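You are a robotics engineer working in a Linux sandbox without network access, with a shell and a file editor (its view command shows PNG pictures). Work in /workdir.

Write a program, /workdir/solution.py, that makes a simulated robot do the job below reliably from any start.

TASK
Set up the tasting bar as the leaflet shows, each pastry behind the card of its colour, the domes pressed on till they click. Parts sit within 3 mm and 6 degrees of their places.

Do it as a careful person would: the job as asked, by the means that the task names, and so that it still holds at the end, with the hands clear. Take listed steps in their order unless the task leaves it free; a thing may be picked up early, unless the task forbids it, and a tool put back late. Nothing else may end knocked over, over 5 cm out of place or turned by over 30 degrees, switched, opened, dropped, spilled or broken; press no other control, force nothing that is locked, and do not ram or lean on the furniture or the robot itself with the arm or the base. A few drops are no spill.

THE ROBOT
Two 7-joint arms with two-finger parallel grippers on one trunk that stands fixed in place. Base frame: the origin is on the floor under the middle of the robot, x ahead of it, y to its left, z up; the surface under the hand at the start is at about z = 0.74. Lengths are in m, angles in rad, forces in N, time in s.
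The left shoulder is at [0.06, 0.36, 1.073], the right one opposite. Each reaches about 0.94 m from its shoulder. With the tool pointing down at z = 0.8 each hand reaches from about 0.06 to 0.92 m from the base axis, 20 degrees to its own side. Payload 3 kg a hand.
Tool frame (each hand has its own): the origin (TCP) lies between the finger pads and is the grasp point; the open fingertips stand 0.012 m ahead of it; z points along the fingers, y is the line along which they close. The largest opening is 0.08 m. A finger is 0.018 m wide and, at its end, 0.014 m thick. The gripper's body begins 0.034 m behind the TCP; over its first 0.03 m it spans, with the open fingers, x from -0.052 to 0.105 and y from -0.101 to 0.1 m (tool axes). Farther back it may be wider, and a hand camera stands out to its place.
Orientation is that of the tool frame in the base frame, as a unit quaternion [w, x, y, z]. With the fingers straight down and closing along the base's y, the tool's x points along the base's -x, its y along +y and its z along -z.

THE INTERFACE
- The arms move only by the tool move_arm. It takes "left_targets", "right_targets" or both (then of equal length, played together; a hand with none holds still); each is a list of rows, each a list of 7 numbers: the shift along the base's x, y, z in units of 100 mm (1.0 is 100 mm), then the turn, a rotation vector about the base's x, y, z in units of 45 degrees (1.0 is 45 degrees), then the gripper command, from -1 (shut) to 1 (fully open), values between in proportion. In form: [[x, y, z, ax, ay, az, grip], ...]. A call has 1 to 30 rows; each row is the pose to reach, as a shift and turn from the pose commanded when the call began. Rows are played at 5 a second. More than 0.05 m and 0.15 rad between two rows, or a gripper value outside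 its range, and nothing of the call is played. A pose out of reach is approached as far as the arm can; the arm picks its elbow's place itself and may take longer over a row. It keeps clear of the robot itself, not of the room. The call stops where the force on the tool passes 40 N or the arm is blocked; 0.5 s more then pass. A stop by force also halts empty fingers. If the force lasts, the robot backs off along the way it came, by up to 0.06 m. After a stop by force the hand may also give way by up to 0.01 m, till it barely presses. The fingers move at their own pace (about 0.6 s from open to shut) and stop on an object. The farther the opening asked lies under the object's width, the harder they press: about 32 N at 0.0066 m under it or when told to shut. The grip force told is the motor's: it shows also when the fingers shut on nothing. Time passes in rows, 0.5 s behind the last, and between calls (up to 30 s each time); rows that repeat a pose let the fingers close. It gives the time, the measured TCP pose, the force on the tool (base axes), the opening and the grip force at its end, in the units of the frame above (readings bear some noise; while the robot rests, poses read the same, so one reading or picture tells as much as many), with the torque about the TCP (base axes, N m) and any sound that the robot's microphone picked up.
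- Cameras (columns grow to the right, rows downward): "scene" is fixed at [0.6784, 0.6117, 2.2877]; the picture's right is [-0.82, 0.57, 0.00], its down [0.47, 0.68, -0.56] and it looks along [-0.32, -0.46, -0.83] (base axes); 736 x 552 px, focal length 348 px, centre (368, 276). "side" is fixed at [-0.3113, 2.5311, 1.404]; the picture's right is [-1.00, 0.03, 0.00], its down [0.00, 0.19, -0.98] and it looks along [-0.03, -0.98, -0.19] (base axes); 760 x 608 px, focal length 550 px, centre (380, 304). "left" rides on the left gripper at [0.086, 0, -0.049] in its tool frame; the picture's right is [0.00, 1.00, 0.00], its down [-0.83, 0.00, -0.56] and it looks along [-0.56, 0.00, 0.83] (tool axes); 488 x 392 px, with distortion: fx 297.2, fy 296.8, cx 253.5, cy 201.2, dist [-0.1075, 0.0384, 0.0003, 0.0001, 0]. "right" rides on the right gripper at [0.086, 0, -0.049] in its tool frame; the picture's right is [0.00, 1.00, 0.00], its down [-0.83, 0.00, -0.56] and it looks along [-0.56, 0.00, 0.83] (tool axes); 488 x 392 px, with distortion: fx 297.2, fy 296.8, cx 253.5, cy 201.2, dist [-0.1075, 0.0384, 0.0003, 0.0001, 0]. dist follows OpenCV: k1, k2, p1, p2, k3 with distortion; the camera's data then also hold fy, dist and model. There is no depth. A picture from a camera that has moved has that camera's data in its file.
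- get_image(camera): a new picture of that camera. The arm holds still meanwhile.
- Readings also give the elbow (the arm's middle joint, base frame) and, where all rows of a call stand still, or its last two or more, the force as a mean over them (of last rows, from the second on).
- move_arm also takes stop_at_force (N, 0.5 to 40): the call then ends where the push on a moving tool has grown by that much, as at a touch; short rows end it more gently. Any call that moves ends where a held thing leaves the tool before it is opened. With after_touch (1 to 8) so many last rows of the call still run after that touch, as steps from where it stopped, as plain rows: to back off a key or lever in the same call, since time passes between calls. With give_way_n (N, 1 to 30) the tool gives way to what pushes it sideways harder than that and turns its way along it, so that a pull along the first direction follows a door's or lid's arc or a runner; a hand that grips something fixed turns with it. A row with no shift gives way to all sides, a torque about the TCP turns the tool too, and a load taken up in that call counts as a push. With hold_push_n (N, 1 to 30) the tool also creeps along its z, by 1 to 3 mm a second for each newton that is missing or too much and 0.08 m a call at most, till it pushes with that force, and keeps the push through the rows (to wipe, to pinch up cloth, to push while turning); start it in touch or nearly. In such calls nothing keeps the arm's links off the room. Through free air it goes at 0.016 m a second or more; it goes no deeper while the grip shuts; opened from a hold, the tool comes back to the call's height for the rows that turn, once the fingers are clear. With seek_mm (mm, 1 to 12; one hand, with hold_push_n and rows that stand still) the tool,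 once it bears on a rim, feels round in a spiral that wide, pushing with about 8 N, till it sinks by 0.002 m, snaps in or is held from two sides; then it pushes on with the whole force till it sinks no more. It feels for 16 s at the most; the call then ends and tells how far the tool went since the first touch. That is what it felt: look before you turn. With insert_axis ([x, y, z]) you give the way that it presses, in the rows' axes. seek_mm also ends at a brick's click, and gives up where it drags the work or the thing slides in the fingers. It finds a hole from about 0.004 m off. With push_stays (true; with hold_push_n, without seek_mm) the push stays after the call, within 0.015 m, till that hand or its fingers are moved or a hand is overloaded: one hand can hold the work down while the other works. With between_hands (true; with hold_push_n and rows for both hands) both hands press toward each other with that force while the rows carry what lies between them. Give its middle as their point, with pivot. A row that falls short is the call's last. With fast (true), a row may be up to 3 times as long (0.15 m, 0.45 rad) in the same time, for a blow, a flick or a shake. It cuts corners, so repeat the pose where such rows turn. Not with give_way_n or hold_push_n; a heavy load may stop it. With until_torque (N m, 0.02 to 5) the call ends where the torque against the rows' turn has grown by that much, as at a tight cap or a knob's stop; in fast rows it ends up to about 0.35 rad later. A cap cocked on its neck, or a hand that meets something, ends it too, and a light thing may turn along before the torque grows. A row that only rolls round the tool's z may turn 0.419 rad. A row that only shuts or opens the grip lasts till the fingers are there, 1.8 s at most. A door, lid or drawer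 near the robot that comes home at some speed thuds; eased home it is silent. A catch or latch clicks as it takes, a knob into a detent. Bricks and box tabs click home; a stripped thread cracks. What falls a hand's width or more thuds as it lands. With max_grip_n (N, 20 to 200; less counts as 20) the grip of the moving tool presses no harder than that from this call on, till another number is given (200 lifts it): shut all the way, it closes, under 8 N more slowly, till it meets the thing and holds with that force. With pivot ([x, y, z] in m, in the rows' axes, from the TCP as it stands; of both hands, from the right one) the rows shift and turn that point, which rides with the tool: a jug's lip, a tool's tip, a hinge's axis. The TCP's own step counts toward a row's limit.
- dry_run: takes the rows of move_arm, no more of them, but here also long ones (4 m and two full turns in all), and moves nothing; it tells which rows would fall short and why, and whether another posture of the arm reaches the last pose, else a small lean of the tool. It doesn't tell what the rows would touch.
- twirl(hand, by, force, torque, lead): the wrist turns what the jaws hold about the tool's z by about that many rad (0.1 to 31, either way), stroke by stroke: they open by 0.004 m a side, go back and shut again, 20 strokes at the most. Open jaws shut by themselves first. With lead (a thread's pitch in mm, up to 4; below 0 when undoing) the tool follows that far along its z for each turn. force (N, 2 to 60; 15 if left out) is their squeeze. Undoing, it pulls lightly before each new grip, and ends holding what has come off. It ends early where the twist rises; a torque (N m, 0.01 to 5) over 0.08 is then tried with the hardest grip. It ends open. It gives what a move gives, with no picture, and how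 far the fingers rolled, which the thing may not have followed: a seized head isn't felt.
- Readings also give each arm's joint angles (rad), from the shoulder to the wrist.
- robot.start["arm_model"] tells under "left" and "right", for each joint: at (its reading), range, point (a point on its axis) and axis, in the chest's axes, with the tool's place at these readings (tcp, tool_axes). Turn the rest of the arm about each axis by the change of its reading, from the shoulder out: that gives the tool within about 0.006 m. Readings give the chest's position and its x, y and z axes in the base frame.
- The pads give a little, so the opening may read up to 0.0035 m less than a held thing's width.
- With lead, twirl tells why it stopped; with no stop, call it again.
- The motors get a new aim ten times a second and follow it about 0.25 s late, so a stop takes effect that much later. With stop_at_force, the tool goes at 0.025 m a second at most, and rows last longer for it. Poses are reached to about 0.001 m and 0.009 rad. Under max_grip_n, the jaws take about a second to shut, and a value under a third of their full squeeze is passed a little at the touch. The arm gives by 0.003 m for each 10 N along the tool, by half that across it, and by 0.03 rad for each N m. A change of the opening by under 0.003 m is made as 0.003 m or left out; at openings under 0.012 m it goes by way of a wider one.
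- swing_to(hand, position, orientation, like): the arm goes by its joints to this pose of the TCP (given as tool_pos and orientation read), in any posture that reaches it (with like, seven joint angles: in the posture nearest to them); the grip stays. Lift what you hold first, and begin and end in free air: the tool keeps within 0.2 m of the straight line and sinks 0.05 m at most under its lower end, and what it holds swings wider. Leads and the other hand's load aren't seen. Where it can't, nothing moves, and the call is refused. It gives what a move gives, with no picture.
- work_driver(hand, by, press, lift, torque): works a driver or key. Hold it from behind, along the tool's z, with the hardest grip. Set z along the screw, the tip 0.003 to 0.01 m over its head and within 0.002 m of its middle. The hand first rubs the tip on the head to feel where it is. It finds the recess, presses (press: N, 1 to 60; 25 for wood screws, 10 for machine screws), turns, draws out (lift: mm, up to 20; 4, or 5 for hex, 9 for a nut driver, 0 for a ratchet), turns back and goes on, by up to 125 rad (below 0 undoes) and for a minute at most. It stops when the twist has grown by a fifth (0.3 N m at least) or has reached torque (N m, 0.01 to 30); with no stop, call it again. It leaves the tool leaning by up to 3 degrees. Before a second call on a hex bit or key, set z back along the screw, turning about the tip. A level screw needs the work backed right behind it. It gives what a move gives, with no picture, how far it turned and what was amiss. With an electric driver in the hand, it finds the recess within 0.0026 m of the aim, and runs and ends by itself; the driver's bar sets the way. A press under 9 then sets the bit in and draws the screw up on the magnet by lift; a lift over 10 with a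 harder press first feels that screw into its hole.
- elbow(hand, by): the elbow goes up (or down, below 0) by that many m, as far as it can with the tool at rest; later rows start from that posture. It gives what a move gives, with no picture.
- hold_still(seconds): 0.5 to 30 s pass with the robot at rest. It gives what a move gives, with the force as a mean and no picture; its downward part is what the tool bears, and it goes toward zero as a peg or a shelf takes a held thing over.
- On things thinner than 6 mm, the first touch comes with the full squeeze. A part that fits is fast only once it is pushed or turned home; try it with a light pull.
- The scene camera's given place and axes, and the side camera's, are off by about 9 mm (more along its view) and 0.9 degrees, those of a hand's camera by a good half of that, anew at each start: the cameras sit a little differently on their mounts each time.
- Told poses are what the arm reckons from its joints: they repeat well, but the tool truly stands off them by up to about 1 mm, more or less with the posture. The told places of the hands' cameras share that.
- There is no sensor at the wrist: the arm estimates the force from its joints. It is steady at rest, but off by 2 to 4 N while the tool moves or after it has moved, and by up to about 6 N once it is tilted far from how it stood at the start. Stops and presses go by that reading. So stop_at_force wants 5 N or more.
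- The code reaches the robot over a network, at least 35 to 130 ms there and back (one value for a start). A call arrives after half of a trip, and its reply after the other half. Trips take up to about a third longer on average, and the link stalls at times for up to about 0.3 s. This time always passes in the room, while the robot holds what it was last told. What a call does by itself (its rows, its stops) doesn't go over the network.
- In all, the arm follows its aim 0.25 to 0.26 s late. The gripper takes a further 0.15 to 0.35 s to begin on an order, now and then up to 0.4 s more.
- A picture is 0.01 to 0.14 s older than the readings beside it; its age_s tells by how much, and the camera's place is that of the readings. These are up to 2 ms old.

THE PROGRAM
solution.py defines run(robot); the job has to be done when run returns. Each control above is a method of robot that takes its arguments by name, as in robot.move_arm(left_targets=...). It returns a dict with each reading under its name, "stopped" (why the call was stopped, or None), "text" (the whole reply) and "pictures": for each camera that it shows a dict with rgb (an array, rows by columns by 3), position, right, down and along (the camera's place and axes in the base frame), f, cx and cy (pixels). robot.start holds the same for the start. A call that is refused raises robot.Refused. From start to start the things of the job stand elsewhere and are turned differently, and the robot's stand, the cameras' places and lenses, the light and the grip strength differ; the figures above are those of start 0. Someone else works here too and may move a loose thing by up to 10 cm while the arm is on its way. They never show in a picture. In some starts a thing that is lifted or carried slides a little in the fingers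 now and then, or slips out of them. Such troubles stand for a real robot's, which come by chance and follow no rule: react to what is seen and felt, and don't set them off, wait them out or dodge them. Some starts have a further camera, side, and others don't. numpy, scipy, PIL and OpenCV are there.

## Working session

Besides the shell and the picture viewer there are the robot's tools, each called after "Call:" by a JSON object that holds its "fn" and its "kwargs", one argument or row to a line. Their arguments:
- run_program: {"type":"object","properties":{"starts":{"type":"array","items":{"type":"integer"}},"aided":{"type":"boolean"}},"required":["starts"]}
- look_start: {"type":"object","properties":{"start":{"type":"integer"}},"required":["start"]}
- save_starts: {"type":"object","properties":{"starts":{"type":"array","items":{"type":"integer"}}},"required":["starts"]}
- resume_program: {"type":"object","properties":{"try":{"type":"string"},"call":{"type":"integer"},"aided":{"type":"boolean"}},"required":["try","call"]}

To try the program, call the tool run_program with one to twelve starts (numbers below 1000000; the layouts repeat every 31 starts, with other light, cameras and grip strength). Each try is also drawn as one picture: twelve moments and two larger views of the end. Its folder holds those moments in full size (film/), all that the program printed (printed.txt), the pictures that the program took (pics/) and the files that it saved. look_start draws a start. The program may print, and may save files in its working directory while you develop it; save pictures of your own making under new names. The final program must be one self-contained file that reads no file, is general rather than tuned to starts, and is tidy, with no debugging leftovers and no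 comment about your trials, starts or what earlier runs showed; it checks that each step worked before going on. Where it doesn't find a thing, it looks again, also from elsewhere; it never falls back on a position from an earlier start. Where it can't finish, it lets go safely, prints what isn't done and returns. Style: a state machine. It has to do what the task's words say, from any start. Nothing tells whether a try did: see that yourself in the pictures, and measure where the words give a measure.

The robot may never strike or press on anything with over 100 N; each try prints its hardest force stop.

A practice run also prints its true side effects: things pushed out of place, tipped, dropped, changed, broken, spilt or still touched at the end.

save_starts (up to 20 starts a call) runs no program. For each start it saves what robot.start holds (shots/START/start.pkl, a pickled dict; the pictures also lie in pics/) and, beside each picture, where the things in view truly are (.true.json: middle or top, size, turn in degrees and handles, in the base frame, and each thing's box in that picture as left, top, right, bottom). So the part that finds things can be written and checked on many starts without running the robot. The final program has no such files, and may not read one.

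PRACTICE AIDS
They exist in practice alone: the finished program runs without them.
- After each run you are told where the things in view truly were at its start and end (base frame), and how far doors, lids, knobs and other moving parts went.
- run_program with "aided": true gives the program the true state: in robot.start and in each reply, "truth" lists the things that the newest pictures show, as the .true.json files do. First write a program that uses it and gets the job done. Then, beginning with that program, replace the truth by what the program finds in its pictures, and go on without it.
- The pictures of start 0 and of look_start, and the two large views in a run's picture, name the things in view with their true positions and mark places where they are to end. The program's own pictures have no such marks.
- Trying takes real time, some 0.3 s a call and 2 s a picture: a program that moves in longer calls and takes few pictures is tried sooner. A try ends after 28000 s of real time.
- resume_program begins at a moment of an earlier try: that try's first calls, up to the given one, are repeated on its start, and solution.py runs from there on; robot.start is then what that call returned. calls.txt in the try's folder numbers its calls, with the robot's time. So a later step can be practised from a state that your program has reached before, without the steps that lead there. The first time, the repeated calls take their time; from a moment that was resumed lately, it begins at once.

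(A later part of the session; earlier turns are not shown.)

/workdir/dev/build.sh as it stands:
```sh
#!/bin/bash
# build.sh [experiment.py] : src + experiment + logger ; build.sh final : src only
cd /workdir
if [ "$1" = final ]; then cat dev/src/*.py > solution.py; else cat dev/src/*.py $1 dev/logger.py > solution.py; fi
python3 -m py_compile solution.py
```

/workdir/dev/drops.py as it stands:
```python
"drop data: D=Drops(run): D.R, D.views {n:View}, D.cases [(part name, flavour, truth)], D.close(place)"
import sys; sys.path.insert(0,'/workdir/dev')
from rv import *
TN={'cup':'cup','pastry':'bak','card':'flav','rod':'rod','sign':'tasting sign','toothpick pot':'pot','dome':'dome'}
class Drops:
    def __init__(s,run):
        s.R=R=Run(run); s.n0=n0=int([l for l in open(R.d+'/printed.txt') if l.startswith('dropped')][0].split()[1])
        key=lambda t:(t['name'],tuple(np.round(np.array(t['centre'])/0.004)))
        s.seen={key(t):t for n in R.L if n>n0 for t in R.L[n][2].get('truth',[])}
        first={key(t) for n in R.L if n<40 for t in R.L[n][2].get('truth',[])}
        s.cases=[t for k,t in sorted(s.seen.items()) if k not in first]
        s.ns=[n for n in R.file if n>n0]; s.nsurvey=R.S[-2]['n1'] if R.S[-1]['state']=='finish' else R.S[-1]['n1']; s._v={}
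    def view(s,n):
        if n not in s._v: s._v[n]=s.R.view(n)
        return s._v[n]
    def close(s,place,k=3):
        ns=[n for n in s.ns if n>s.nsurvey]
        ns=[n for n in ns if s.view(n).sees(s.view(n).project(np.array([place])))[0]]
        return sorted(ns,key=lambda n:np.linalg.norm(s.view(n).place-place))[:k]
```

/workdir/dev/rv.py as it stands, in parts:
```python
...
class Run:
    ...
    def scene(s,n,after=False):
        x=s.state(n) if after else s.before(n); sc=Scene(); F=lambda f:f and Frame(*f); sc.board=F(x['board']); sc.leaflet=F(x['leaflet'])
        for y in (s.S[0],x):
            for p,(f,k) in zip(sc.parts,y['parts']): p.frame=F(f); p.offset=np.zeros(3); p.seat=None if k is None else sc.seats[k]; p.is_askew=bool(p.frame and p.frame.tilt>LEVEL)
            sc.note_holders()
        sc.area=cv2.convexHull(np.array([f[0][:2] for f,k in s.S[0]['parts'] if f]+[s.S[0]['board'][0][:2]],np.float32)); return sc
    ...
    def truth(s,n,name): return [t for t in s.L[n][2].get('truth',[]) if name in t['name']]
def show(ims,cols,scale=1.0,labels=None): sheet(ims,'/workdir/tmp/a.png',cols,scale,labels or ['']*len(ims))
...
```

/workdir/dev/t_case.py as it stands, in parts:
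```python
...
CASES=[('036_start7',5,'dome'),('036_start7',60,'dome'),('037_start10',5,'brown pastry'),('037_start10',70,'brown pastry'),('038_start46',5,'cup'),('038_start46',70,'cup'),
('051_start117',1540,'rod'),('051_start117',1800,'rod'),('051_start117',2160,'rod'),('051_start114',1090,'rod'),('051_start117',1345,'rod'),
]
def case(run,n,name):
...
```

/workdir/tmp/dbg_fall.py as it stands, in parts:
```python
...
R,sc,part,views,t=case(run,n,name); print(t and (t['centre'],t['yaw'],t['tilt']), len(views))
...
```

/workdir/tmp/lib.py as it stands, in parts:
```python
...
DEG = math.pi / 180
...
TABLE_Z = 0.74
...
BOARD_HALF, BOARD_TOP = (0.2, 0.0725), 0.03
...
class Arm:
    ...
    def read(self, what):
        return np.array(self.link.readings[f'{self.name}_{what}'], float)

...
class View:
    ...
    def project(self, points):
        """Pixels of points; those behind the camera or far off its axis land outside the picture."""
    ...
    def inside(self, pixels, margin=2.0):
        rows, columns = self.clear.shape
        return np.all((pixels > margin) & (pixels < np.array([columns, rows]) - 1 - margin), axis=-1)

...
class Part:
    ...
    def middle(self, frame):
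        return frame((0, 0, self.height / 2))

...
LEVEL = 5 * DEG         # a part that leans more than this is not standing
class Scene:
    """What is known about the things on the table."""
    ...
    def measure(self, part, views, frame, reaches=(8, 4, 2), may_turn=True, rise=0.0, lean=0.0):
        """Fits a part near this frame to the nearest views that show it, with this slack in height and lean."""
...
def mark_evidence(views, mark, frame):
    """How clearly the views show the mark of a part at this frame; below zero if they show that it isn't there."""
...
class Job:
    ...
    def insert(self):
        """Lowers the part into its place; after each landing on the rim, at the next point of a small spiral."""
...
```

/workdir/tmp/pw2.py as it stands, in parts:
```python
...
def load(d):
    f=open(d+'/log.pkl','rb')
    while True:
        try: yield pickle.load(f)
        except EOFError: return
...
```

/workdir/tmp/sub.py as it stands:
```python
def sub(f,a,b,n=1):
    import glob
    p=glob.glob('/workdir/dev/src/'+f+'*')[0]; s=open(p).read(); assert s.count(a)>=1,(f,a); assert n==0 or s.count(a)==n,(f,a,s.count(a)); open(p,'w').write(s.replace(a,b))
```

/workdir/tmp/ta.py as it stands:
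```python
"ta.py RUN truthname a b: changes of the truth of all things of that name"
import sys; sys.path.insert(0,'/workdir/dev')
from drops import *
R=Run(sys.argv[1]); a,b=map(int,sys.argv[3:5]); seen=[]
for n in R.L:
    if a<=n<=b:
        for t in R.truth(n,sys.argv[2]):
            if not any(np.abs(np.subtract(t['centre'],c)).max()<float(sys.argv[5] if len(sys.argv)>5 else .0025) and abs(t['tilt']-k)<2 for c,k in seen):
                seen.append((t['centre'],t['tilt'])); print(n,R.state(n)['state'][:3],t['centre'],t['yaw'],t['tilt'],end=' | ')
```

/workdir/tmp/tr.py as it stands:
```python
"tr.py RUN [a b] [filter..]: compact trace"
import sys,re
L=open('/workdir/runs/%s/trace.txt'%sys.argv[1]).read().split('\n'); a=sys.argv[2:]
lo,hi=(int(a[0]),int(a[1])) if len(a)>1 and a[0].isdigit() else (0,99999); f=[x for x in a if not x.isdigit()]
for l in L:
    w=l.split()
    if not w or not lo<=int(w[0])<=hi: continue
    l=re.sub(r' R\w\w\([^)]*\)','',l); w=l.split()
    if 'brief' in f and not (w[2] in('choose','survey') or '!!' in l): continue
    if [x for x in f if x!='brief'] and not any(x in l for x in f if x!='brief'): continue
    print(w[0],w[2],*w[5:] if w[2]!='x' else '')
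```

```bash
cd /workdir; cat dev/src/50_job.py
```

```text
# ---------------------------------------------------------------- the job

# Survey poses of the left hand (x, y, z, yaw, pitch in degrees); the right hand takes their mirror images.
# The second round looks from elsewhere.
SURVEYS = (((0.42, 0.48, 1.12, 0, 15), (0.68, 0.42, 1.12, 0, 5), (0.66, 0.07, 1.12, 10, 5),
            (0.45, 0.08, 1.12, 0, 15), (0.63, 0.08, 1.03, -110, 10), (0.60, 0.0, 1.0, 45, 10)),
           ((0.40, 0.52, 1.04, 60, 10), (0.62, 0.56, 1.04, 70, 10), (0.70, 0.32, 1.04, -170, -10),
            (0.68, 0.12, 1.06, -60, 10), (0.42, 0.22, 1.02, -50, 10)))
MOST_TRIES, MOST_MISSES, MOST_NUDGES, MOST_SURVEYS = 9, 18, 5, 30
TOUCH, MOST_PRESS = 5.0, 33.0
SOFT_SINK = 0.004
CENTRED = 0.0013        # a pastry farther off the middle of its cup is nudged there


class State(Enum):
    SURVEY = auto()
    CHOOSE = auto()
    APPROACH = auto()
    GRASP = auto()
    CARRY = auto()
    AIM = auto()
    INSERT = auto()
    PRESS = auto()
    RELEASE = auto()
    CHECK = auto()
    CENTRE = auto()
    DRAG = auto()
    PUT_BACK = auto()
    FINISH = auto()
    DONE = auto()


class Job:
    """The state machine: each state is the method of its name and returns the next state."""

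    def __init__(self, robot):
        self.link = Link(robot)
        self.arms = [Arm(self.link, 'left'), Arm(self.link, 'right')]
        self.scene = Scene()
        self.surveys = 0
        self.rounds, self.views = 0, []     # survey rounds and their views since anything was last touched
        self.lost_at = None                 # where to look more closely in the next survey
        self.tries, self.nudges, self.failed_plans, self.given_up = Counter(), Counter(), [], set()
        self.doubted = set()                # seats at which the board seemed moved
        self.plan = self.arm = self.part = None
        self.seat = self.fallbacks = None   # where the part is taken, and where it can be put back
        self.held = None                    # its frame in the tool, while it is held
        self.held_share = None              # how well its outline fitted there at best
        self.board = None                   # the board as this hand's camera has it
        self.known_poses = {}               # tool poses that are known to have the part at a seat
        self.overview = None                # the part as seen from over it
        self.goal = self.misses = self.spiral = None

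    def run(self):
        state = State.SURVEY
        while state is not State.DONE:
            try:
                state = getattr(self, state.name.lower())()
            except Exception as error:
                print('Cannot go on:', repr(error))
                state = State.DONE if state is State.FINISH else State.FINISH
        for seat in self.scene.seats:
            if not self.scene.is_filled(seat):
                print('Not done:', seat)

    # ---- helpers

    @property
    def grip(self):
        return self.plan.hold.grip

    def travel(self, arm, goal, over=0.0):
        """Takes the hand, with what it holds, by a clear way to this height over the goal. Returns whether it got there."""
        load = (self.part, self.held) if self.held and arm is self.arm else ()
        route = find_route(arm, arm.pose, raised(goal, over), self.scene.solids(), hand_body(arm.opening, *load))
        return bool(route) and arm.can_follow(route + [goal] * bool(over)) and arm.move(*route)

    def park(self, arms):
        for arm in arms:
            is_parked = np.linalg.norm(arm.pose[:3] - arm.park[:3]) < 0.02 or self.travel(arm, arm.park)
            if not is_parked:
                arm.rise(max(0.03, 0.98 - arm.pose[2]))
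                is_parked = self.travel(arm, arm.park)
            if arm.twist > 0.15 if is_parked else arm.pose[2] > 0.95:
                arm.swing_home()

    def look_round(self, arm):
        """Views from the survey's poses and from round the place where a part was lost."""
        self.park(self.arms)
        arm.set_opening(FULL_OPENING)
        poses = [pose_at((x, y * arm.side, z), yaw * arm.side * DEG, pitch * DEG)
                 for x, y, z, yaw, pitch in SURVEYS[self.rounds % len(SURVEYS)]]
        if self.lost_at is not None and arm is self.arm:
            x, y = self.lost_at[:2] - arm.shoulder[:2]
            poses += [pose_at((*self.lost_at[:2], TABLE_Z + 0.2), math.atan2(y, x) + yaw * DEG, 10 * DEG) for yaw in (-60, 0, 60)]
        return [arm.look() for pose in poses if self.travel(arm, pose)]

    def find_board(self):
        """Finds the board and calibrates both cameras on it."""
        own_views = [[view for view in self.views if view.camera is arm.camera] for arm in self.arms]
        if not all(own_views):
            return
        for views in own_views:
            views[0].camera.correction[:3] = find_pads(views)
            for view in views:
                view.update()
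        coarse = spot_board(self.views)
        fits = [calibrate(views, coarse) for views in own_views] if coarse else []
        if fits and min(fit.share for fit in fits) > SURE_SHARE / self.rounds:
            a, b = (fit.frame for fit in fits)
            self.scene.board = upright((*(a.origin + b.origin)[:2] / 2, TABLE_Z), a.yaw + wrap(b.yaw - a.yaw) / 2)

    def adopt(self, plan):
        """Makes this the present plan, if there is one."""
        if plan:
            self.plan, self.arm, self.part, self.seat = plan, plan.arm, plan.part, plan.seat
        return bool(plan)

    def go_over_part(self):
        """Takes the other hand away and this one, open, over the part. Returns whether it got there."""
        arm = self.arm
        self.rounds, self.views = 0, []
        self.park(other for other in self.arms if other is not arm or arm.twist > 0.45)
        if arm.asked_opening != self.grip.opening:
            arm.set_opening(self.grip.opening)
        return self.travel(arm, self.plan.pick, LOOK_HEIGHT)

    def fail(self, what):
        """Counts a failed try on the present part."""
        print(f'{self.part}: {what}')
        self.tries[self.part] += 1
        self.failed_plans.append(self.plan)

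    def lose(self, what):
        """Backs off and has the part looked for."""
        self.fail(what)
        if self.part.frame:
            self.scene.mistaken.append((self.part, self.part.middle(self.part.frame)))
        self.held = self.part.frame = self.part.seat = None
        self.lost_at = self.arm.pose[:3]
        self.arm.rise(max(0.05, TABLE_Z + self.part.height + 0.1 - self.arm.pose[2]))
        return State.SURVEY

    def aim_hand(self, frame):
        """Notes that the part stands at this frame and sets the goal so that the planned hold fits it."""
        hold, pick = self.plan.hold.frame, self.plan.pick
        aligned = self.part.like(frame, tool_frame(pick) @ hold)
        self.part.frame = like(aligned, frame)
        self.goal = tool_pose(aligned @ hold.inverse(), pick[3])

    def close_on_part(self):
        arm, part = self.arm, self.part
        if part.is_soft:
            arm.set_opening(self.grip.width + 0.004, max_grip_n=part.grip_force)
            arm.cradle([self.grip.width - 0.0009] * 2 + [self.grip.width] * 2, SOFT_SINK)
        else:
            arm.set_opening(0.0, max_grip_n=part.grip_force)
        pose = arm.pose
        self.held = tool_frame(pose_at(pose, self.goal[3], pose[4], self.goal[5])).inverse() @ part.frame
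        self.held.origin[1], self.held_share = self.plan.hold.frame.origin[1], SURE_SHARE

    def feels_part(self):
        return not self.arm.is_shut and self.arm.squeeze > 0.8

    def watch_part(self):
        """Looks at the held part and notes if it has slid. Returns the view, or None if the part is gone."""
        arm, part = self.arm, self.part
        view = arm.look()
        fit = measure_held(view, part, self.held, self.held_share)
        is_seen = (part.is_soft and part.solids(fit.frame)[0].distance(view.tool.origin) < 0.009
                   and max([fit.share] + colour_shares([view], part, fit.frame)) > 0.4)
        if not (is_seen or self.feels_part()):
            return None
        self.held, self.held_share = view.tool.inverse() @ fit.frame, max(self.held_share, fit.share)
        return view

    def watch_board(self, view, load):
        """Notes where this view has the board at the seat. Returns False if the board seems to have been moved."""
        scene, seat = self.scene, self.seat
        fit = scene.measure_board(view, self.board, seat, load)
        if fit.share < 0.35 or apart(fit.frame(seat.frame.origin), scene.board(seat.frame.origin)) > 1.5 * SEAT_TOLERANCE:
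            return seat in self.doubted or fit.count < 10 and self.board is not scene.board
        if fit.count > 25:
            self.board = fit.frame
        return True

    def sees_pastry_shifted(self, view):
        """Whether the pastry that the held dome is to cover has left the middle of its cup."""
        pastry = next(part for part in self.scene.parts if part.seat in self.seat.needs)
        fit, offset = self.scene.find_in_seat(view, self.board, pastry, pastry.seat)
        is_shifted = fit.share > SURE_SHARE and np.linalg.norm(offset) > 1.7 * CENTRED and self.nudges[pastry] < MOST_NUDGES
        if is_shifted:
            pastry.offset = offset
        return is_shifted

    def has_clicked(self):
        return any('snap' in sound or 'click' in sound for sound in self.link.sounds)

    def set_down_here(self):
        """Lowers the held part until it touches something."""
        self.arm.lower(raised(self.arm.pose, TABLE_Z - self.part.lowest(self.arm.tool @ self.held)), TOUCH)
        self.seat = Spot(self.arm.tool @ self.held)

    # ---- states

    def survey(self):
        """Looks over the whole table with both hands and finds the board, the leaflet and the parts."""
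        scene = self.scene
        for arm in self.arms:
            self.views += self.look_round(arm)
        self.surveys, self.rounds, self.lost_at = self.surveys + 1, self.rounds + 1, None
        if scene.board:
            scene.find_board_again(self.views)
        else:
            self.find_board()
        if scene.board:
            scene.leaflet = find_leaflet(self.views) or scene.leaflet
            scene.review(self.views)
            scene.find_missing(self.views, self.surveys > 1, LEAST_MERIT / self.rounds)
        if self.rounds < len(SURVEYS) and not all(part.frame for part in scene.parts):
            return State.SURVEY
        return State.CHOOSE if scene.board else State.FINISH

    def choose(self):
        """Picks the next part of the first unfinished step, with a hand and a grip for it."""
        scene = self.scene
        for part in scene.parts:
            if (isinstance(part, Pastry) and part.seat and not scene.is_covered(part.seat)
                    and np.linalg.norm(part.offset) > CENTRED and self.nudges[part] < MOST_NUDGES):
                self.nudges[part] += 1
                if self.adopt(centring_plan(scene, self.arms, part)):
                    return State.CENTRE
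        may_survey = not self.rounds and self.surveys < MOST_SURVEYS
        waiting = [seat for seat in scene.open_seats() if seat not in self.given_up]
        if not waiting:
            return State.SURVEY if may_survey else State.FINISH
        step = [seat for seat in waiting if seat.kind is waiting[0].kind]
        loose = [part for part in scene.parts if part.frame and not part.seat and self.tries[part] < MOST_TRIES]
        jobs = [(part, seat) for seat in step for part in loose if seat.takes(part)]
        plan = next_plan(scene, self.arms, jobs, self.failed_plans)
        if jobs and not plan:
            plan = clearing_plan(scene, self.arms, jobs, [part for part in loose if part.stands_free], self.failed_plans)
        if self.adopt(plan):
            self.tries[self.part] += isinstance(self.seat, Spot)
            return State.APPROACH
        if self.adopt(dragging_plan(scene, self.arms, [part for part, _ in jobs])):
            return State.DRAG
        if may_survey:
            return State.SURVEY
        self.given_up.update(step)
        return State.CHOOSE

    def approach(self):
        """Goes over the part and looks where it is now."""
        arm, part, scene = self.arm, self.part, self.scene
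        if not self.go_over_part():
            self.fail('the hand did not get over it')
            return State.CHOOSE
        self.overview = arm.look()
        frame = scene.find_again(part, self.overview)
        if frame is None:
            return self.lose('not where it was')
        if apart(frame.origin, part.frame.origin) > 0.005:
            self.tries[part] += 1
            part.frame = frame
            return State.CHOOSE
        self.aim_hand(frame)
        return State.GRASP

    def grasp(self):
        """Goes down round the part, looks at it once more, closes the fingers and lifts it."""
        arm, part, scene = self.arm, self.part, self.scene
        over = SOFT_SINK * part.is_soft
        arm.move(raised(self.goal, LOOK_HEIGHT - 0.005))
        if arm.lower(raised(self.goal, over), TOUCH) > 0.002:
            return self.lose('the hand met something on its way down')
        view = arm.look()
        self.fallbacks = scene.fallback_spots(part)
        if not scene.is_hidden(part, view):
            fit = scene.measure(part, [view], part.frame, may_turn=False, rise=0.0005)
            if fit.share < 0.27 or apart(fit.frame.origin, part.frame.origin) > 0.005 + part.play:
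                return self.lose('not between the fingers')
            self.aim_hand(scene.measure(part, [self.overview, view], fit.frame, (6, 3, 2), may_turn=False, rise=0.001).frame)
        arm.move(raised(self.goal, over))
        if self.grip.tips == SKIM:
            arm.lower(raised(self.goal, -2 * SKIM), TOUCH, 0.001)
        self.close_on_part()
        if abs(arm.opening - self.grip.width) > (0.007 if part.is_soft else 0.004):
            arm.set_opening(self.grip.opening)
            return self.lose('missed by the fingers')
        self.known_poses = {spot: [self.goal] for spot in self.fallbacks if apart(spot.frame.origin, part.frame.origin) < 0.006}
        self.known_poses[self.seat] = [self.plan.place]
        part.frame = None
        arm.rise(0.03, speed=0.05)
        return State.CARRY if self.watch_part() else self.lose('slipped out')

    def carry(self):
        """Takes the part over its place."""
        arm, part, scene = self.arm, self.part, self.scene
        options = place_stances(arm, part, self.held, self.grip, self.seat.release_frame(scene.board), scene.solids())
        options.sort(key=lambda stance: stance.cost + part.flip_cost * stance.flipped + travel_cost(arm.pose, stance.pose))
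        self.board, self.misses, self.spiral = scene.board, 0, 0
        for pose in [stance.pose for stance in options[:6]] + self.known_poses.get(self.seat, []):
            if self.travel(arm, pose, LOOK_HEIGHT):
                return State.AIM
            if not self.watch_part():
                return self.lose('slipped out')
        self.fail('no way to its place')
        return State.PUT_BACK

    def aim(self):
        """Measures the part in the fingers and the board, and brings the part close over its place."""
        arm, part, seat = self.arm, self.part, self.seat
        for is_close in (False, True)[self.misses > 0:]:
            view = self.watch_part()
            if not view:
                return self.lose('slipped out')
            now = arm.tool @ self.held
            if isinstance(seat, Seat) and not self.watch_board(view, part.solids(now)):
                self.doubted.add(seat)
                self.fail('the board is not where it was')
                return State.PUT_BACK
            if isinstance(seat, Seat) and isinstance(part, Dome) and not is_close and self.sees_pastry_shifted(view):
                self.fail('the pastry has shifted')
                return State.PUT_BACK
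            board = self.board
            if isinstance(seat, Seat) and isinstance(part, (Pastry, Dome)):
                board = self.scene.centre_on_cup(view.without(part.solids(now) * part.is_soft), board, seat)
            self.goal = tool_pose(part.like(seat.release_frame(board), now) @ self.held.inverse(), arm.yaw)
            if not is_close:
                arm.move(raised(self.goal, arm.pose[2] - self.goal[2] - 0.003))
                arm.lower(raised(self.goal, seat.depth + 0.012), TOUCH + 1)
        return State.INSERT

    def insert(self):
        """Lowers the part into its place; after each landing on the rim, at the next point of a small spiral."""
        arm, part, seat = self.arm, self.part, self.seat
        angle, radius = 2.4 * self.spiral, 0.0006 * self.spiral ** 0.6
        goal = self.goal + [radius * math.cos(angle), radius * math.sin(angle), 0, 0, 0, 0]
        self.link.sounds.clear()
        arm.lower(raised(goal, seat.depth + 0.004), TOUCH + 1)
        beyond = 0.0 if part.is_soft else 0.02      # all but a soft part are lowered until they touch
        left = arm.lower(raised(goal, -beyond), TOUCH + 1, 0.002 if seat.depth else 0.001) - beyond
        if not part.is_soft and not self.feels_part():
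            return self.lose('slipped out')
        is_dome = isinstance(part, Dome) and isinstance(seat, Seat)
        if not seat.depth or left < 0.45 * seat.depth or is_dome and self.has_clicked():
            return State.PRESS if is_dome else State.RELEASE
        self.misses, self.spiral, self.held_share = self.misses + 1, self.spiral + 1, SURE_SHARE
        if left > seat.depth + 0.002:       # it touched early, so it has slid down in the fingers
            self.spiral = 0
        if left > seat.depth - 0.002:       # it stands on the rim, which tells how high it sits in the fingers
            self.held = arm.tool.inverse() @ Frame((seat.depth - left) * UP) @ arm.tool @ self.held
        arm.rise(seat.depth + 0.006)
        if self.misses < MOST_MISSES:
            return State.AIM
        self.fail('does not go in')
        arm.rise(0.03)
        return State.PUT_BACK

    def press(self):
        """Presses the dome down until it clicks. If the hand leans or it won't click, leaves it for a new grip."""
        arm = self.arm
        for _ in range(24 if abs(self.goal[4]) < 24 * DEG else 0):
            if self.has_clicked() or arm.push > MOST_PRESS:
                break
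            arm.nudge(-0.0015 * UP)
        arm.nudge(0.0003 * max(0.0, arm.push - 2) * UP)
        if not self.has_clicked():
            self.fail('has not clicked')
            self.seat = Spot(self.seat.release_frame(self.board))
        return State.RELEASE

    def release(self):
        """Opens the fingers and takes the hand up."""
        self.arm.set_opening(release_opening(self.grip))
        self.held = None
        self.arm.rise(LOOK_HEIGHT)
        return State.CHECK

    def check(self):
        """Looks whether the part stands where it was to go."""
        part, seat, scene = self.part, self.seat, self.scene
        view = self.arm.look()
        if isinstance(seat, Spot):
            part.frame, part.is_askew = seat.frame, seat.frame.tilt > LEVEL
            part.frame = scene.find_again(part, view)
            if not part.frame:
                return self.lose('did not stay where it was set down')
            return State.CHOOSE if seat is self.plan.seat else State.SURVEY
        self.watch_board(view, part.solids(self.board @ seat.frame))
        fit, offset = scene.find_in_seat(view, self.board, part, seat)
        if seat_evidence([view], part, fit) < 0.35 or np.linalg.norm(offset) > SEAT_TOLERANCE + part.play:
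            return self.lose('is not in its place')
        scene.put(part, seat, offset)
        return State.CHOOSE

    def centre(self):
        """Nudges a pastry to the middle of its cup: the fingers close there until both just touch it."""
        arm, part, seat, scene = self.arm, self.part, self.seat, self.scene
        if not self.go_over_part():
            return State.CHOOSE
        view, self.board = arm.look(), scene.board
        if not self.watch_board(view, []):
            self.doubted.add(seat)
            return State.SURVEY
        self.aim_hand(scene.centre_on_cup(view, self.board, seat) @ seat.frame)
        arm.move(raised(self.goal, 0.02))
        if arm.lower(self.goal, TOUCH, 0.002) < 0.003:
            arm.set_opening(self.grip.width, max_grip_n=part.grip_force)
        return State.RELEASE

    def drag(self):
        """Draws a flat part out of a tight spot under the shut fingertips."""
        arm, plan = self.arm, self.plan
        self.fail('there is no room to grip it')
        if self.go_over_part():
            arm.move(raised(plan.pick, LOOK_HEIGHT - 0.005))
            if arm.lower(raised(plan.pick, -0.004), TOUCH, 0.002) < 0.008:
                arm.move(arm.pose + plan.place - plan.pick, speed=0.03, hold_push_n=TOUCH + 2)
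                self.part.frame = self.seat.frame
            arm.rise(LOOK_HEIGHT)
        return State.SURVEY

    def put_back(self):
        """Chooses where to set down a part that can't be brought to its place."""
        if self.fallbacks:
            self.seat = self.fallbacks.pop(0)
            return State.CARRY
        self.set_down_here()
        return State.RELEASE

    def finish(self):
        """Sets down what is still held and takes both hands away."""
        if self.held:
            self.set_down_here()
            self.release()
        self.park(self.arms)
        return State.DONE


def run(robot):
    Job(robot).run()
```

```bash
cd /workdir; dev/build.sh dev/none.py; python3 - <<'E'
s=open('dev/t_case.py').read()
s=s.replace("('051_start117',1345,'rod'),\n","('051_start117',1345,'rod'),\n"+''.join("('051_start%d',%d,'toothpick pot'),"%x for x in [(106,1096),(106,1205),(100,831),(105,640),(105,712),(105,881),(114,914),(114,984),(117,1246),(56,1123),(56,1230),(56,1325)])+"\n('051_start106',989,'brown card'),('051_start106',1043,'brown card'),\n")
open('dev/t_case.py','w').write(s)
E
(timeout 550 python3 dev/t_case.py 11 12 13 14 15 16 > tmp/o1.txt 2>&1 &  timeout 550 python3 dev/t_case.py 17 18 19 20 21 22 > tmp/o2.txt 2>&1; wait); cat tmp/o1.txt tmp/o2.txt
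```

```text
Traceback (most recent call last):
  File "/workdir/dev/t_case.py", line 17, in <module>
    R,sc,part,views,t=case(run,n,name); t0=time.time(); notes=[]
                      ~~~~^^^^^^^^^^^^
  File "/workdir/dev/t_case.py", line 10, in case
    R=Run(run); x=R.state(n); views=[R.view(m) for m in R.file if x['n0']<m<=x['n1']]; sc=R.scene(n); first=R.scene(R.S[0]['n1'],True); sc.holders=first.holders
                                                                                          ~~~~~~~^^^
  File "/workdir/dev/rv.py", line 30, in scene
    x=s.state(n) if after else s.before(n); sc=Scene(); F=lambda f:f and Frame(*f); sc.board=F(x['board']); sc.leaflet=F(x['leaflet'])
                               ~~~~~~~~^^^
  File "/workdir/dev/rv.py", line 28, in before
    def before(s,n): return s.S[max(0,s.S.index(s.state(n))-1)] if False else s.S[max(0,[i for i,x in enumerate(s.S) if x['n0']<n<=x['n1']][0]-1)]
                                                                                        ~~~~~~~~~~~~~~~~~~~~~~~~~~~~~~~~~~~~~~~~~~~~~~~~~~~^^^
IndexError: list index out of range
Traceback (most recent call last):
  File "/workdir/dev/t_case.py", line 17, in <module>
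    R,sc,part,views,t=case(run,n,name); t0=time.time(); notes=[]
                      ~~~~^^^^^^^^^^^^
  File "/workdir/dev/t_case.py", line 11, in case
    part=next(p for p in sc.parts if str(p)==name and not p.frame); b=R.before(n); rd=R.rd[x['n0']]
StopIteration
```

```bash
cd /workdir; cat dev/rv.py; cat dev/drops.py | head -60; for r in 106 100 105 114 117 56; do echo == $r; grep -n -i "survey\|pot:" runs/051_start$r/trace.txt | grep -i -A1 "pot:" | cut -c1-150 | head -20; done
```

```text
"Replay helpers for v2 logs: R=Run(name); R.view(n) = View of the get_image call n; R.scene(n) = scene as known before call n; R.state(n)"
import sys; sys.path.insert(0,'/workdir/dev')
from runs import *
G=lib(); globals().update(G)
class Run:
    def __init__(s,run):
        s.run=run; s.d=f'/workdir/runs/{run}'; s.L={}; s.rd={}; s.file={}; rd=None; keep(s.d)
        fs=iter(sorted([f for f in glob.glob(s.d+'/pix/*.png') if not os.path.basename(f).startswith('000')],key=lambda f:int(os.path.basename(f).split('_')[0])))
        for n,name,kw,r in log(run,False):
            if 'left_tool_pos' in r: rd=r
            s.L[n]=(name,kw,r); s.rd[n]=rd
            if name=='get_image': s.file[n]=next(fs,None)
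        s.S=[]
        with open(s.d+'/scenes.pkl','rb') as f:
            while True:
                try: s.S.append(pickle.load(f))
                except EOFError: break
        if os.path.exists(s.d+'/parent.pkl'):
            P=pickle.load(open(s.d+'/parent.pkl','rb')); s.S=[dict(P['first'],n0=-2,n1=-1),dict(P['x'],n0=-1,n1=0)]+s.S
            s.L[0][2].setdefault('arm_model',P['arm_model']); s.L[0][2].setdefault('chest position',P['chest'])
        s.cams={}
        for h,c in s.S[-1]['cams'].items():
            cam=Camera.__new__(Camera); cam.seat=Frame(*c[0]); cam.correction=c[1]; cam.table_tint=c[2]; s.cams[h]=cam
    def view(s,n):
        name,kw,r=s.L[n]; h=kw['camera']; p=dict(r['pictures'][h]); p['rgb']=cv2.imread(s.file[n])[:,:,::-1].copy()
        return View(p,s.cams[h],s.rd[n][h+'_grip_width'])
    def state(s,n): return next(x for x in s.S if n<=x['n1'])
    def before(s,n): return s.S[max(0,s.S.index(s.state(n))-1)] if False else s.S[max(0,[i for i,x in enumerate(s.S) if x['n0']<n<=x['n1']][0]-1)]
    def scene(s,n,after=False):
        x=s.state(n) if after else s.before(n); sc=Scene(); F=lambda f:f and Frame(*f); sc.board=F(x['board']); sc.leaflet=F(x['leaflet'])
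        for y in (s.S[0],x):
            for p,(f,k) in zip(sc.parts,y['parts']): p.frame=F(f); p.offset=np.zeros(3); p.seat=None if k is None else sc.seats[k]; p.is_askew=bool(p.frame and p.frame.tilt>LEVEL)
            sc.note_holders()
        sc.area=cv2.convexHull(np.array([f[0][:2] for f,k in s.S[0]['parts'] if f]+[s.S[0]['board'][0][:2]],np.float32)); return sc
    def looks(s,state=None,kind=None):
        names=[p.name for p in Scene().parts]
        return [n for n in s.file if n<=s.S[-1]['n1'] and (state is None or s.state(n)['state'] in state) and (kind is None or s.state(n)['part'] is not None and names[s.state(n)['part']] in kind)]
    def truth(s,n,name): return [t for t in s.L[n][2].get('truth',[]) if name in t['name']]
def show(ims,cols,scale=1.0,labels=None): sheet(ims,'/workdir/tmp/a.png',cols,scale,labels or ['']*len(ims))
class FakeArm(Arm):
    pose=None
def fake_arms(R):
    class Rb: start=R.L[0][2]
    link=Link(Rb); arms=[FakeArm(link,'left'),FakeArm(link,'right')]
    for a in arms: a.pose=a.park
    return arms
def tell(pl): return pl and '%s cost %.0f grip(%.0f,%.0f) pick %s place %s tilt %.0f'%(pl.arm.name,pl.cost,pl.hold.grip.yaw/DEG,pl.hold.grip.shift*1e3,np.round(np.r_[pl.pick[:3],pl.pick[3:]/DEG],2),np.round(np.r_[pl.place[:3],pl.place[3:]/DEG],2),pl.seat.frame.tilt/DEG)
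def why(sc,arms,part):
    "per hold: best hand gap / finger gap / ease at the pick"
    for h in holds(part,part.rests_near(part.frame)):
        for a in arms:
            st=pick_stances(a,part,h,sc.solids(but=part))
            if st: print(' pick ok',a.name,'grip',round(h.grip.yaw/DEG),h.grip.shift,np.round(st[0].pose[3:]/DEG),round(st[0].cost,1))
"drop data: D=Drops(run): D.R, D.views {n:View}, D.cases [(part name, flavour, truth)], D.close(place)"
import sys; sys.path.insert(0,'/workdir/dev')
from rv import *
TN={'cup':'cup','pastry':'bak','card':'flav','rod':'rod','sign':'tasting sign','toothpick pot':'pot','dome':'dome'}
class Drops:
    def __init__(s,run):
        s.R=R=Run(run); s.n0=n0=int([l for l in open(R.d+'/printed.txt') if l.startswith('dropped')][0].split()[1])
        key=lambda t:(t['name'],tuple(np.round(np.array(t['centre'])/0.004)))
        s.seen={key(t):t for n in R.L if n>n0 for t in R.L[n][2].get('truth',[])}
        first={key(t) for n in R.L if n<40 for t in R.L[n][2].get('truth',[])}
        s.cases=[t for k,t in sorted(s.seen.items()) if k not in first]
        s.ns=[n for n in R.file if n>n0]; s.nsurvey=R.S[-2]['n1'] if R.S[-1]['state']=='finish' else R.S[-1]['n1']; s._v={}
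    def view(s,n):
        if n not in s._v: s._v[n]=s.R.view(n)
        return s._v[n]
    def close(s,place,k=3):
        ns=[n for n in s.ns if n>s.nsurvey]
        ns=[n for n in ns if s.view(n).sees(s.view(n).project(np.array([place])))[0]]
        return sorted(ns,key=lambda n:np.linalg.norm(s.view(n).place-place))[:k]
== 106
== 100
== 105
== 114
== 117
== 56
```

```bash
cd /workdir; cat > tmp/sv.py <<'E'
import sys; sys.path.insert(0,'/workdir/dev')
from rv import *
names=[str(p) for p in Scene().parts]
for run in sys.argv[1:]:
    S=[]
    with open(f'/workdir/runs/{run}/scenes.pkl','rb') as f:
        while True:
            try: S.append(pickle.load(f))
            except EOFError: break
    print(run, [(x['n0']+1,[names[i] for i,(f,k) in enumerate(S[j-1]['parts']) if not f]) for j,x in enumerate(S) if x['state']=='survey' and j and any(not f for f,k in S[j-1]['parts'])])
E
python3 tmp/sv.py 051_start{106,100,105,114,117,56}
```

```text
051_start106 [(133, ['cup']), (200, ['cup']), (289, ['cup']), (413, ['yellow pastry']), (798, ['purple card']), (868, ['purple card']), (990, ['brown card']), (1044, ['brown card']), (1097, ['toothpick pot']), (1206, ['toothpick pot']), (1323, ['toothpick pot']), (1382, ['toothpick pot']), (1471, ['toothpick pot']), (1564, ['rod']), (1656, ['sign']), (1720, ['sign']), (1809, ['sign']), (1862, ['sign'])]
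051_start100 [(302, ['dome']), (515, ['yellow card']), (584, ['yellow card']), (653, ['yellow card']), (832, ['toothpick pot']), (996, ['sign'])]
051_start105 [(430, ['green card']), (555, ['purple card']), (641, ['toothpick pot']), (713, ['toothpick pot']), (785, ['sign']), (882, ['toothpick pot']), (1024, ['sign']), (1090, ['sign']), (1173, ['sign']), (1248, ['sign'])]
051_start114 [(184, ['purple pastry']), (240, ['purple pastry']), (441, ['dome']), (629, ['brown card']), (772, ['yellow card']), (915, ['toothpick pot']), (985, ['toothpick pot']), (1079, ['rod']), (1138, ['rod']), (1197, ['rod']), (1263, ['rod']), (1321, ['rod']), (1381, ['rod']), (1441, ['rod']), (1497, ['rod']), (1551, ['rod']), (1600, ['rod']), (1655, ['rod']), (1710, ['rod']), (1765, ['rod']), (1813, ['rod']), (1863, ['rod']), (1912, ['rod']), (1964, ['rod']), (2011, ['rod'])]
051_start117 [(121, ['cup']), (239, ['cup']), (469, ['dome']), (548, ['dome']), (653, ['dome']), (897, ['green card']), (997, ['brown card']), (1148, ['purple card']), (1247, ['toothpick pot']), (1340, ['rod']), (1402, ['rod']), (1464, ['rod']), (1533, ['rod']), (1607, ['rod']), (1687, ['rod']), (1798, ['rod']), (1859, ['rod']), (1918, ['rod']), (1980, ['rod']), (2039, ['rod']), (2101, ['rod']), (2155, ['rod'])]
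051_start56 [(114, ['cup']), (261, ['cup']), (352, ['green pastry']), (514, ['brown pastry']), (737, ['green card']), (806, ['brown card']), (975, ['purple card']), (1124, ['toothpick pot']), (1231, ['toothpick pot']), (1326, ['toothpick pot']), (1500, ['sign']), (1589, ['sign']), (1642, ['sign']), (1688, ['sign']), (1757, ['sign']), (1829, ['sign'])]
```

```bash
cd /workdir; python3 - <<'E'
import re
s=open('dev/t_case.py').read()
s=re.sub(r",(\d+),'(toothpick pot|brown card)'\)",lambda m:",%d,'%s')"%(int(m[1])+1,m[2]),s)
open('dev/t_case.py','w').write(s)
E
(timeout 550 python3 dev/t_case.py 11 12 13 14 15 16 > tmp/o1.txt 2>&1 &  timeout 550 python3 dev/t_case.py 17 18 19 20 21 22 > tmp/o2.txt 2>&1; wait); cat tmp/o1.txt tmp/o2.txt
```

```text
11 51_106 toothpick pot truth ([0.466, -0.235, 0.757], 90): t88 err[0, 0, 1] 45s l33>-55[27] r0>0[3] 48s
12 51_106 toothpick pot truth ([0.69, 0.021, 0.802], 180): t180 err[-1, 0, 1] 40s l-48>42[13] l-20>70[22] r0>0[3] 155s
13 51_100 toothpick pot truth ([0.621, -0.112, 0.802], 0): t0 err[-1, 1, 2] 46s l10>10[4] l10>10[4] 48s
14 51_105 toothpick pot truth ([0.48, 0.046, 0.772], 0): t0 err[0, -1, 1] 41s l0>0[2] 41s
15 51_105 toothpick pot truth ([0.555, -0.043, 0.757], 90): t90 err[0, 0, 0] 42s sig:l-10>-10[7] l-20>70[22] r0>0[2] 59s
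16 51_105 toothpick pot truth ([0.621, -0.102, 0.802], 0): t0 err[1, -1, 2] 34s r0>0[2] 34s
17 51_114 toothpick pot truth ([0.441, -0.136, 0.772], 0): t0 err[0, 0, 1] 44s r0>0[3] 44s
18 51_114 toothpick pot truth ([0.583, -0.146, 0.772], 0): t0 err[-1, 0, 1] 45s r0>0[2] 45s
19 51_117 toothpick pot truth None: t0 errNone 46s r0>0[2] 46s
20 51_56 toothpick pot truth ([0.577, -0.252, 0.757], 90): t84 err[0, -1, 3] 40s r-14>70[23] r0>0[2] 43s
21 51_56 toothpick pot truth ([0.59, -0.204, 0.802], 180): t180 err[0, 0, 1] 44s r-48>42[13] r-20>70[22] r0>0[2] 131s
22 51_56 toothpick pot truth ([0.6, -0.339, 0.757], 90): t88 err[1, 0, 0] 38s r-18>70[24] r0>0[2] 43s
```

```bash
cd /workdir; cat dev/t_first.py; (timeout 570 python3 dev/t_first.py 049_start{100,101,103,104,105,106} 048_start{33,35,37} > tmp/o1.txt 2>&1 &  timeout 570 python3 dev/t_first.py 049_start{112,114,117,120,122,123} 048_start{40,56,57} > tmp/o2.txt 2>&1; wait); cat tmp/o1.txt tmp/o2.txt
```

```text
"first survey again, against the logged frames; also the weakest true and the strongest false merit"
import sys,time; sys.path.insert(0,'/workdir/dev')
from drops import *
for run in sys.argv[1:]:
    R=Run(run); n1=R.S[0]['n1']
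    try: views=[R.view(n) for n in R.file if n<=n1]
    except Exception as e: print(run,'no pics'); continue
    old=R.scene(n1,True); sc=Scene(); sc.board,sc.leaflet=old.board,old.leaflet; o=[]
    c0=Scene.candidates
    def c1(self,part,*a):
        f=c0(self,part,*a); ok=[any(str(q)==str(part) and q.frame and apart(q.frame.origin,x.origin)<.005 for q in old.parts) for m,x in f]
        t=min([m for (m,x),k in zip(f,ok) if k] or [0]); w=max([m for (m,x),k in zip(f,ok) if not k] or [0])
        if t<.55 or w>.25: o.append('%s %.2f/%.2f'%(str(part)[:8],t,w))
        return f
    Scene.candidates=c1; sc.find_missing(views,False); Scene.candidates=c0
    print(run,[str(p) for p in sc.parts if not p.frame or not any(str(q)==str(p) and q.frame and apart(q.frame.origin,p.frame.origin)<.003 for q in old.parts)],'; '.join(o),flush=True)
049_start100 [] sign 0.54/0.20; yellow p 0.54/0.00; green ca 0.88/0.32; yellow c 0.66/0.27; brown ca 0.84/0.33
049_start101 [] sign 0.58/0.27; toothpic 0.55/0.15; cup 0.49/0.18; yellow c 0.54/0.09; brown ca 0.71/0.29
049_start103 [] toothpic 0.49/0.15; cup 0.52/0.06; rod 0.66/0.36; brown ca 0.82/0.30
049_start104 [] yellow p 0.54/0.00; purple c 0.90/0.30
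049_start105 [] sign 0.67/0.29; toothpic 0.47/0.11; purple p 0.43/0.00; green ca 0.87/0.31; yellow c 0.68/0.28; purple c 0.87/0.27
049_start106 [] toothpic 0.40/0.13; cup 0.52/0.08; green ca 0.89/0.27; brown ca 0.80/0.29
048_start33 [] toothpic 0.54/0.15; rod 0.66/0.36; green ca 0.88/0.31; yellow c 0.63/0.39; purple c 0.85/0.28
048_start35 [] sign 0.54/0.21; cup 0.54/0.12; green ca 0.89/0.30; yellow c 0.62/0.29; purple c 0.89/0.28; brown ca 0.72/0.33
048_start37 [] sign 0.75/0.42; cup 0.53/0.06; yellow p 0.54/0.00; purple c 0.91/0.33; brown ca 0.76/0.28
049_start112 [] sign 0.60/0.28; toothpic 0.46/0.11; cup 0.45/0.09; purple p 0.52/0.00; green ca 0.90/0.30; brown ca 0.85/0.47
049_start114 [] sign 0.75/0.26; toothpic 0.51/0.15; cup 0.51/0.13; yellow p 0.54/0.00; purple p 0.43/0.00; rod 0.69/0.28; green ca 0.90/0.34
049_start117 [] sign 0.51/0.18; rod 0.69/0.38; yellow c 0.61/0.31; brown ca 0.78/0.30
049_start120 [] purple p 0.46/0.00; brown ca 0.79/0.27
049_start122 [] sign 0.75/0.26; yellow p 0.55/0.00; yellow c 0.53/0.20; brown ca 0.77/0.37
049_start123 [] cup 0.53/0.07; yellow p 0.53/0.00; green ca 0.86/0.29; purple c 0.85/0.38; brown ca 0.84/0.37
048_start40 [] sign 0.49/0.20; cup 0.50/0.06; purple c 0.87/0.27; brown ca 0.80/0.40
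048_start56 [] cup 0.53/0.07; rod 0.66/0.28; purple c 0.87/0.30; brown ca 0.78/0.42
048_start57 [] sign 0.85/0.29; cup 0.47/0.11; green pa 0.50/0.00; yellow p 0.44/0.00; green ca 0.89/0.27; yellow c 0.71/0.27
```

```bash
cd /workdir; cat > tmp/t.py <<'E'
import sys,time; sys.path.insert(0,'/workdir/dev')
from drops import *
for run in sys.argv[1:]:
    R=Run(run); n1=R.S[0]['n1']; views=[R.view(n) for n in R.file if n<=n1]; sc=R.scene(n1,True); p=sc.parts[1]
    print(run,[round(mark_evidence(views,m,p.frame),2) for m in p.marks], round(sc.measure(p,views,p.frame).share,2),flush=True)
E
(timeout 570 python3 tmp/t.py 049_start{100,101,103,104,105,106} 048_start{33,35,37} > tmp/o1.txt 2>&1 &  timeout 570 python3 tmp/t.py 049_start{112,114,117,120,122,123} 048_start{40,56,57} > tmp/o2.txt 2>&1; wait); cat tmp/o1.txt tmp/o2.txt
```

```text
049_start100 [np.float64(0.29), np.float64(0.27)] 0.94
049_start101 [np.float64(0.21), np.float64(0.22)] 0.88
049_start103 [np.float64(0.12), np.float64(0.12)] 0.96
049_start104 [np.float64(0.38), np.float64(0.29)] 0.94
049_start105 [np.float64(0.13), np.float64(0.14)] 0.81
049_start106 [np.float64(0.21), np.float64(0.04)] 0.95
048_start33 [np.float64(0.21), np.float64(0.19)] 0.85
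048_start35 [np.float64(0.08), np.float64(0.28)] 0.96
048_start37 [np.float64(0.48), np.float64(0.27)] 0.95
049_start112 [np.float64(0.15), np.float64(0.22)] 0.88
049_start114 [np.float64(0.2), np.float64(0.19)] 0.99
049_start117 [np.float64(0.41), np.float64(0.11)] 0.93
049_start120 [np.float64(0.41), np.float64(0.24)] 0.94
049_start122 [np.float64(0.48), np.float64(0.31)] 0.95
049_start123 [np.float64(0.43), np.float64(0.23)] 0.97
048_start40 [np.float64(0.4), np.float64(0.09)] 1.0
048_start56 [np.float64(0.4), np.float64(0.28)] 0.91
048_start57 [np.float64(0.38), np.float64(0.21)] 0.95
```

```bash
cd /workdir; cat > tmp/e.py <<'E'
from sub import sub
sub('30',"""        shape = part.sunk_outline if is_sunk(frame) else part.lying_outline if frame.tilt > 45 * DEG else part.outline
""","""        shape = part.sunk_outline if stands_raised(frame) else part.lying_outline if frame.tilt > 45 * DEG else part.outline
""")
sub('30','''def is_sunk(frame):
    """Whether a part at this frame stands in a holder or in the board rather than on a level."""
    height = frame.origin[2] - TABLE_Z
    return frame.tilt < LEVEL and height > 0.006 and abs(height - BOARD_TOP) > 0.001
''','''def stands_raised(frame):
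    return frame.tilt < LEVEL and frame.origin[2] > TABLE_Z + 0.006


def is_sunk(frame):
    """Whether a part at this frame stands in a holder or in the board rather than on a level."""
    return stands_raised(frame) and abs(frame.origin[2] - TABLE_Z - BOARD_TOP) > 0.001
''')
E
(cd tmp; python3 e.py); dev/build.sh dev/none.py; cat tmp/dbg_fall.py; cat tmp/pp.py; python3 tmp/ta.py 051_start106 'flavour' 975 1100 2>&1 | head -30; python3 tmp/tr.py 051_start106 960 1100 | cut -c1-160 | grep -v "move_arm\|dry_run" | head -50
```

```text
import sys; sys.path.insert(0,'/workdir/dev')
from t_case import *
i=int(sys.argv[1]); run,n,name=CASES[i]
R,sc,part,views,t=case(run,n,name); print(t and (t['centre'],t['yaw'],t['tilt']), len(views))
sc.parts=[p for p in sc.parts if p.frame or p is part]; others=sc.part_solids()
bare=lambda level:[v.without(s for s in others if s.bounds[1][2]>level+.013) for v in views]
for rest,height in itertools.product([r for r in part.rests if r.grips],(0.0,0.02,BOARD_TOP,0.052)):
    ys=part.yaw_step or (rest.turn==TOP_AHEAD)*6*DEG
    for k,(s,place) in enumerate(spot(bare(TABLE_Z+height),part.resting_patches(rest),TABLE_Z+height,None,0.003,ys,0.05,12)):
        if t and apart(place.origin,t['centre'])>0.04: continue
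        f,share,count,seen=sc.measure_fallen(part,views,place@part.resting(rest))
        print(np.round(np.array(rest.turn)/DEG),height,'#%d score %.2f'%(k,s),np.round(place.origin[:2],3),round(place.yaw/DEG),'share %.2f'%share,count,'tilt %.0f'%(f.tilt/DEG),'err',t and np.round((part.middle(f)-t['centre'])*1e3),sc.is_borne(part,f),sc.could_stand(part,f),'fill %.2f trust %.2f mark %.2f'%(colour_fill(bare(part.lowest(f)+.003),part,f),sc.trust(part,views,f),sum(mark_evidence(views,m,f) for m in part.marks)))
if t:
    c=np.array(t['centre']); near=sorted([v for v in views if v.inside(v.project(c))],key=lambda v:np.linalg.norm(v.place-c))[:5]
    ims=[]; crop=lambda im,v:cv2.resize(cv2.getRectSubPix(im,(int(max(.13,2.6*part.half[0])*297/np.linalg.norm(v.place-c)),)*2,tuple(map(float,v.project(c)))),(290,290),interpolation=cv2.INTER_CUBIC)
    for v in near: ims.append(crop(bgr(v),v))
    for v in near: ims.append(crop(cv2.cvtColor((part.has_colour(v)*255).astype(np.uint8),cv2.COLOR_GRAY2BGR),v))
    show(ims,5,1)
"pp.py cols scale RUN:call[:partindex] .. : pictures with the believed outline"
import sys; sys.path.insert(0,'/workdir/dev')
from drops import *
ims=[];lab=[];Rs={}
for a in sys.argv[3:]:
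    run,n,*k=a.split(':'); n=int(n); R=Rs.setdefault(run,None) or Run(run); Rs[run]=R
    n=min(m for m in R.file if m>=n); v=R.view(n); x=R.state(n); sc=R.scene(n); p=sc.parts[int(k[0]) if k else x['part']]; b=R.before(n)
    f=v.tool@Frame(*b['held']) if b['held'] and not k else p.frame
    ims.append(draw(v,p.outline(f.local(v.place)),f,1) if f else bgr(v)); lab.append(str(n))
show(ims,int(sys.argv[1]),float(sys.argv[2]),lab)
975 app [0.593, -0.02, 0.776] -89.0 0 | 975 app [0.594, -0.099, 0.776] -89.0 0 | 975 app [0.595, -0.176, 0.776] 91.0 0 | 975 app [0.78, -0.469, 0.768] -92.0 0 | 984 gra [0.779, -0.469, 0.798] -92.0 0 | 986 sur [0.639, -0.328, 0.833] -90.0 0 | 987 sur [0.639, -0.328, 0.788] -90.0 0 | 962 carry purple_card r
964 aim purple_card r H(-0.2,0.3 p-1.3 y0.2 0.86 122) B(-0.2,-0.5 0.94 97) H(0.0,0.0 p0.0 y0.0 0.84 119) B(-0.2,-0.1 0.88 65)
968 insert purple_card r left20.6
971 release purple_card r
973 check purple_card r B(-0.2,-0.1 0.97 100) M(0.9,0.4 0.90 93)
974 choose brown_card r cost 7 yaw -2>1 pitch -10 Seat
974 approach brown_card r M(-0.4,-0.3 0.98 104)
978 grasp brown_card r M(1.2,-0.1 0.73 74) H(0.0,0.0 p0.0 y0.0 0.57 78)
989 survey brown_card r missing brown card
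1043 survey brown_card r missing
1081 choose brown_card r cost 7 yaw -2>1 pitch -10 Seat
1081 choose toothpick_pot r cost 3 yaw 80>81 pitch 0 Seat
1081 approach toothpick_pot r M(-0.1,0.5 0.68 54) M(-0.1,2.5 0.69 55)
1085 grasp toothpick_pot r M(0.1,0.3 0.74 59) H(0.0,0.0 p0.0 y0.0 0.83 34)
1096 survey toothpick_pot r missing
```

```bash
cd /workdir; cat > tmp/t.py <<'E'
import sys; sys.path.insert(0,'/workdir/dev')
from t_case import *
R=Run('051_start106')
for n in R.L:
    if 985<n<1210:
        T=[(t['name'][-12:],t['centre'],t['tilt'],t['yaw']) for t in R.truth(n,'flav') if abs(t['centre'][2]-.776)>.001]
        if T: print(n,T)
sc=R.scene(1080,True); p=sc.parts[-1]; print(p.frame and (p.middle(p.frame),p.frame.tilt/DEG,p.seat), sc.board.origin)
c=np.array([.635,-.30,.78]); ims=[]
vs=[R.view(n) for n in R.file if 989<n<=1081]
near=sorted([v for v in vs if v.inside(v.project(c))],key=lambda v:np.linalg.norm(v.place-c))[:8]
crop=lambda im,v:cv2.resize(cv2.getRectSubPix(im,(int(.2*297/np.linalg.norm(v.place-c)),)*2,tuple(map(float,v.project(c)))),(330,330),interpolation=cv2.INTER_CUBIC)
show([crop(bgr(v),v) for v in near],4,1)
E
python3 tmp/t.py | head -20
```

```text
986 [('flavour card', [0.639, -0.328, 0.833], 0, -90.0)]
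987 [('flavour card', [0.639, -0.328, 0.788], 0, -90.0)]
988 [('flavour card', [0.639, -0.328, 0.788], 0, -90.0)]
989 [('flavour card', [0.639, -0.328, 0.788], 0, -90.0)]
990 [('flavour card', [0.639, -0.328, 0.788], 0, -90.0)]
991 [('flavour card', [0.639, -0.328, 0.788], 0, -90.0)]
992 [('flavour card', [0.639, -0.328, 0.788], 0, -90.0)]
993 [('flavour card', [0.639, -0.328, 0.788], 0, -90.0)]
994 [('flavour card', [0.639, -0.328, 0.788], 0, -90.0)]
995 [('flavour card', [0.639, -0.328, 0.788], 0, -90.0)]
996 [('flavour card', [0.639, -0.328, 0.788], 0, -90.0)]
997 [('flavour card', [0.639, -0.328, 0.788], 0, -90.0)]
998 [('flavour card', [0.639, -0.328, 0.788], 0, -90.0)]
999 [('flavour card', [0.639, -0.328, 0.788], 0, -90.0)]
1000 [('flavour card', [0.639, -0.328, 0.788], 0, -90.0)]
1001 [('flavour card', [0.639, -0.328, 0.788], 0, -90.0)]
1002 [('flavour card', [0.639, -0.328, 0.788], 0, -90.0)]
1003 [('flavour card', [0.639, -0.328, 0.788], 0, -90.0)]
1004 [('flavour card', [0.639, -0.328, 0.788], 0, -90.0)]
1005 [('flavour card', [0.639, -0.328, 0.788], 0, -90.0)]Exception ignored on flushing sys.stdout:
BrokenPipeError: [Errno 32] Broken pipe
```

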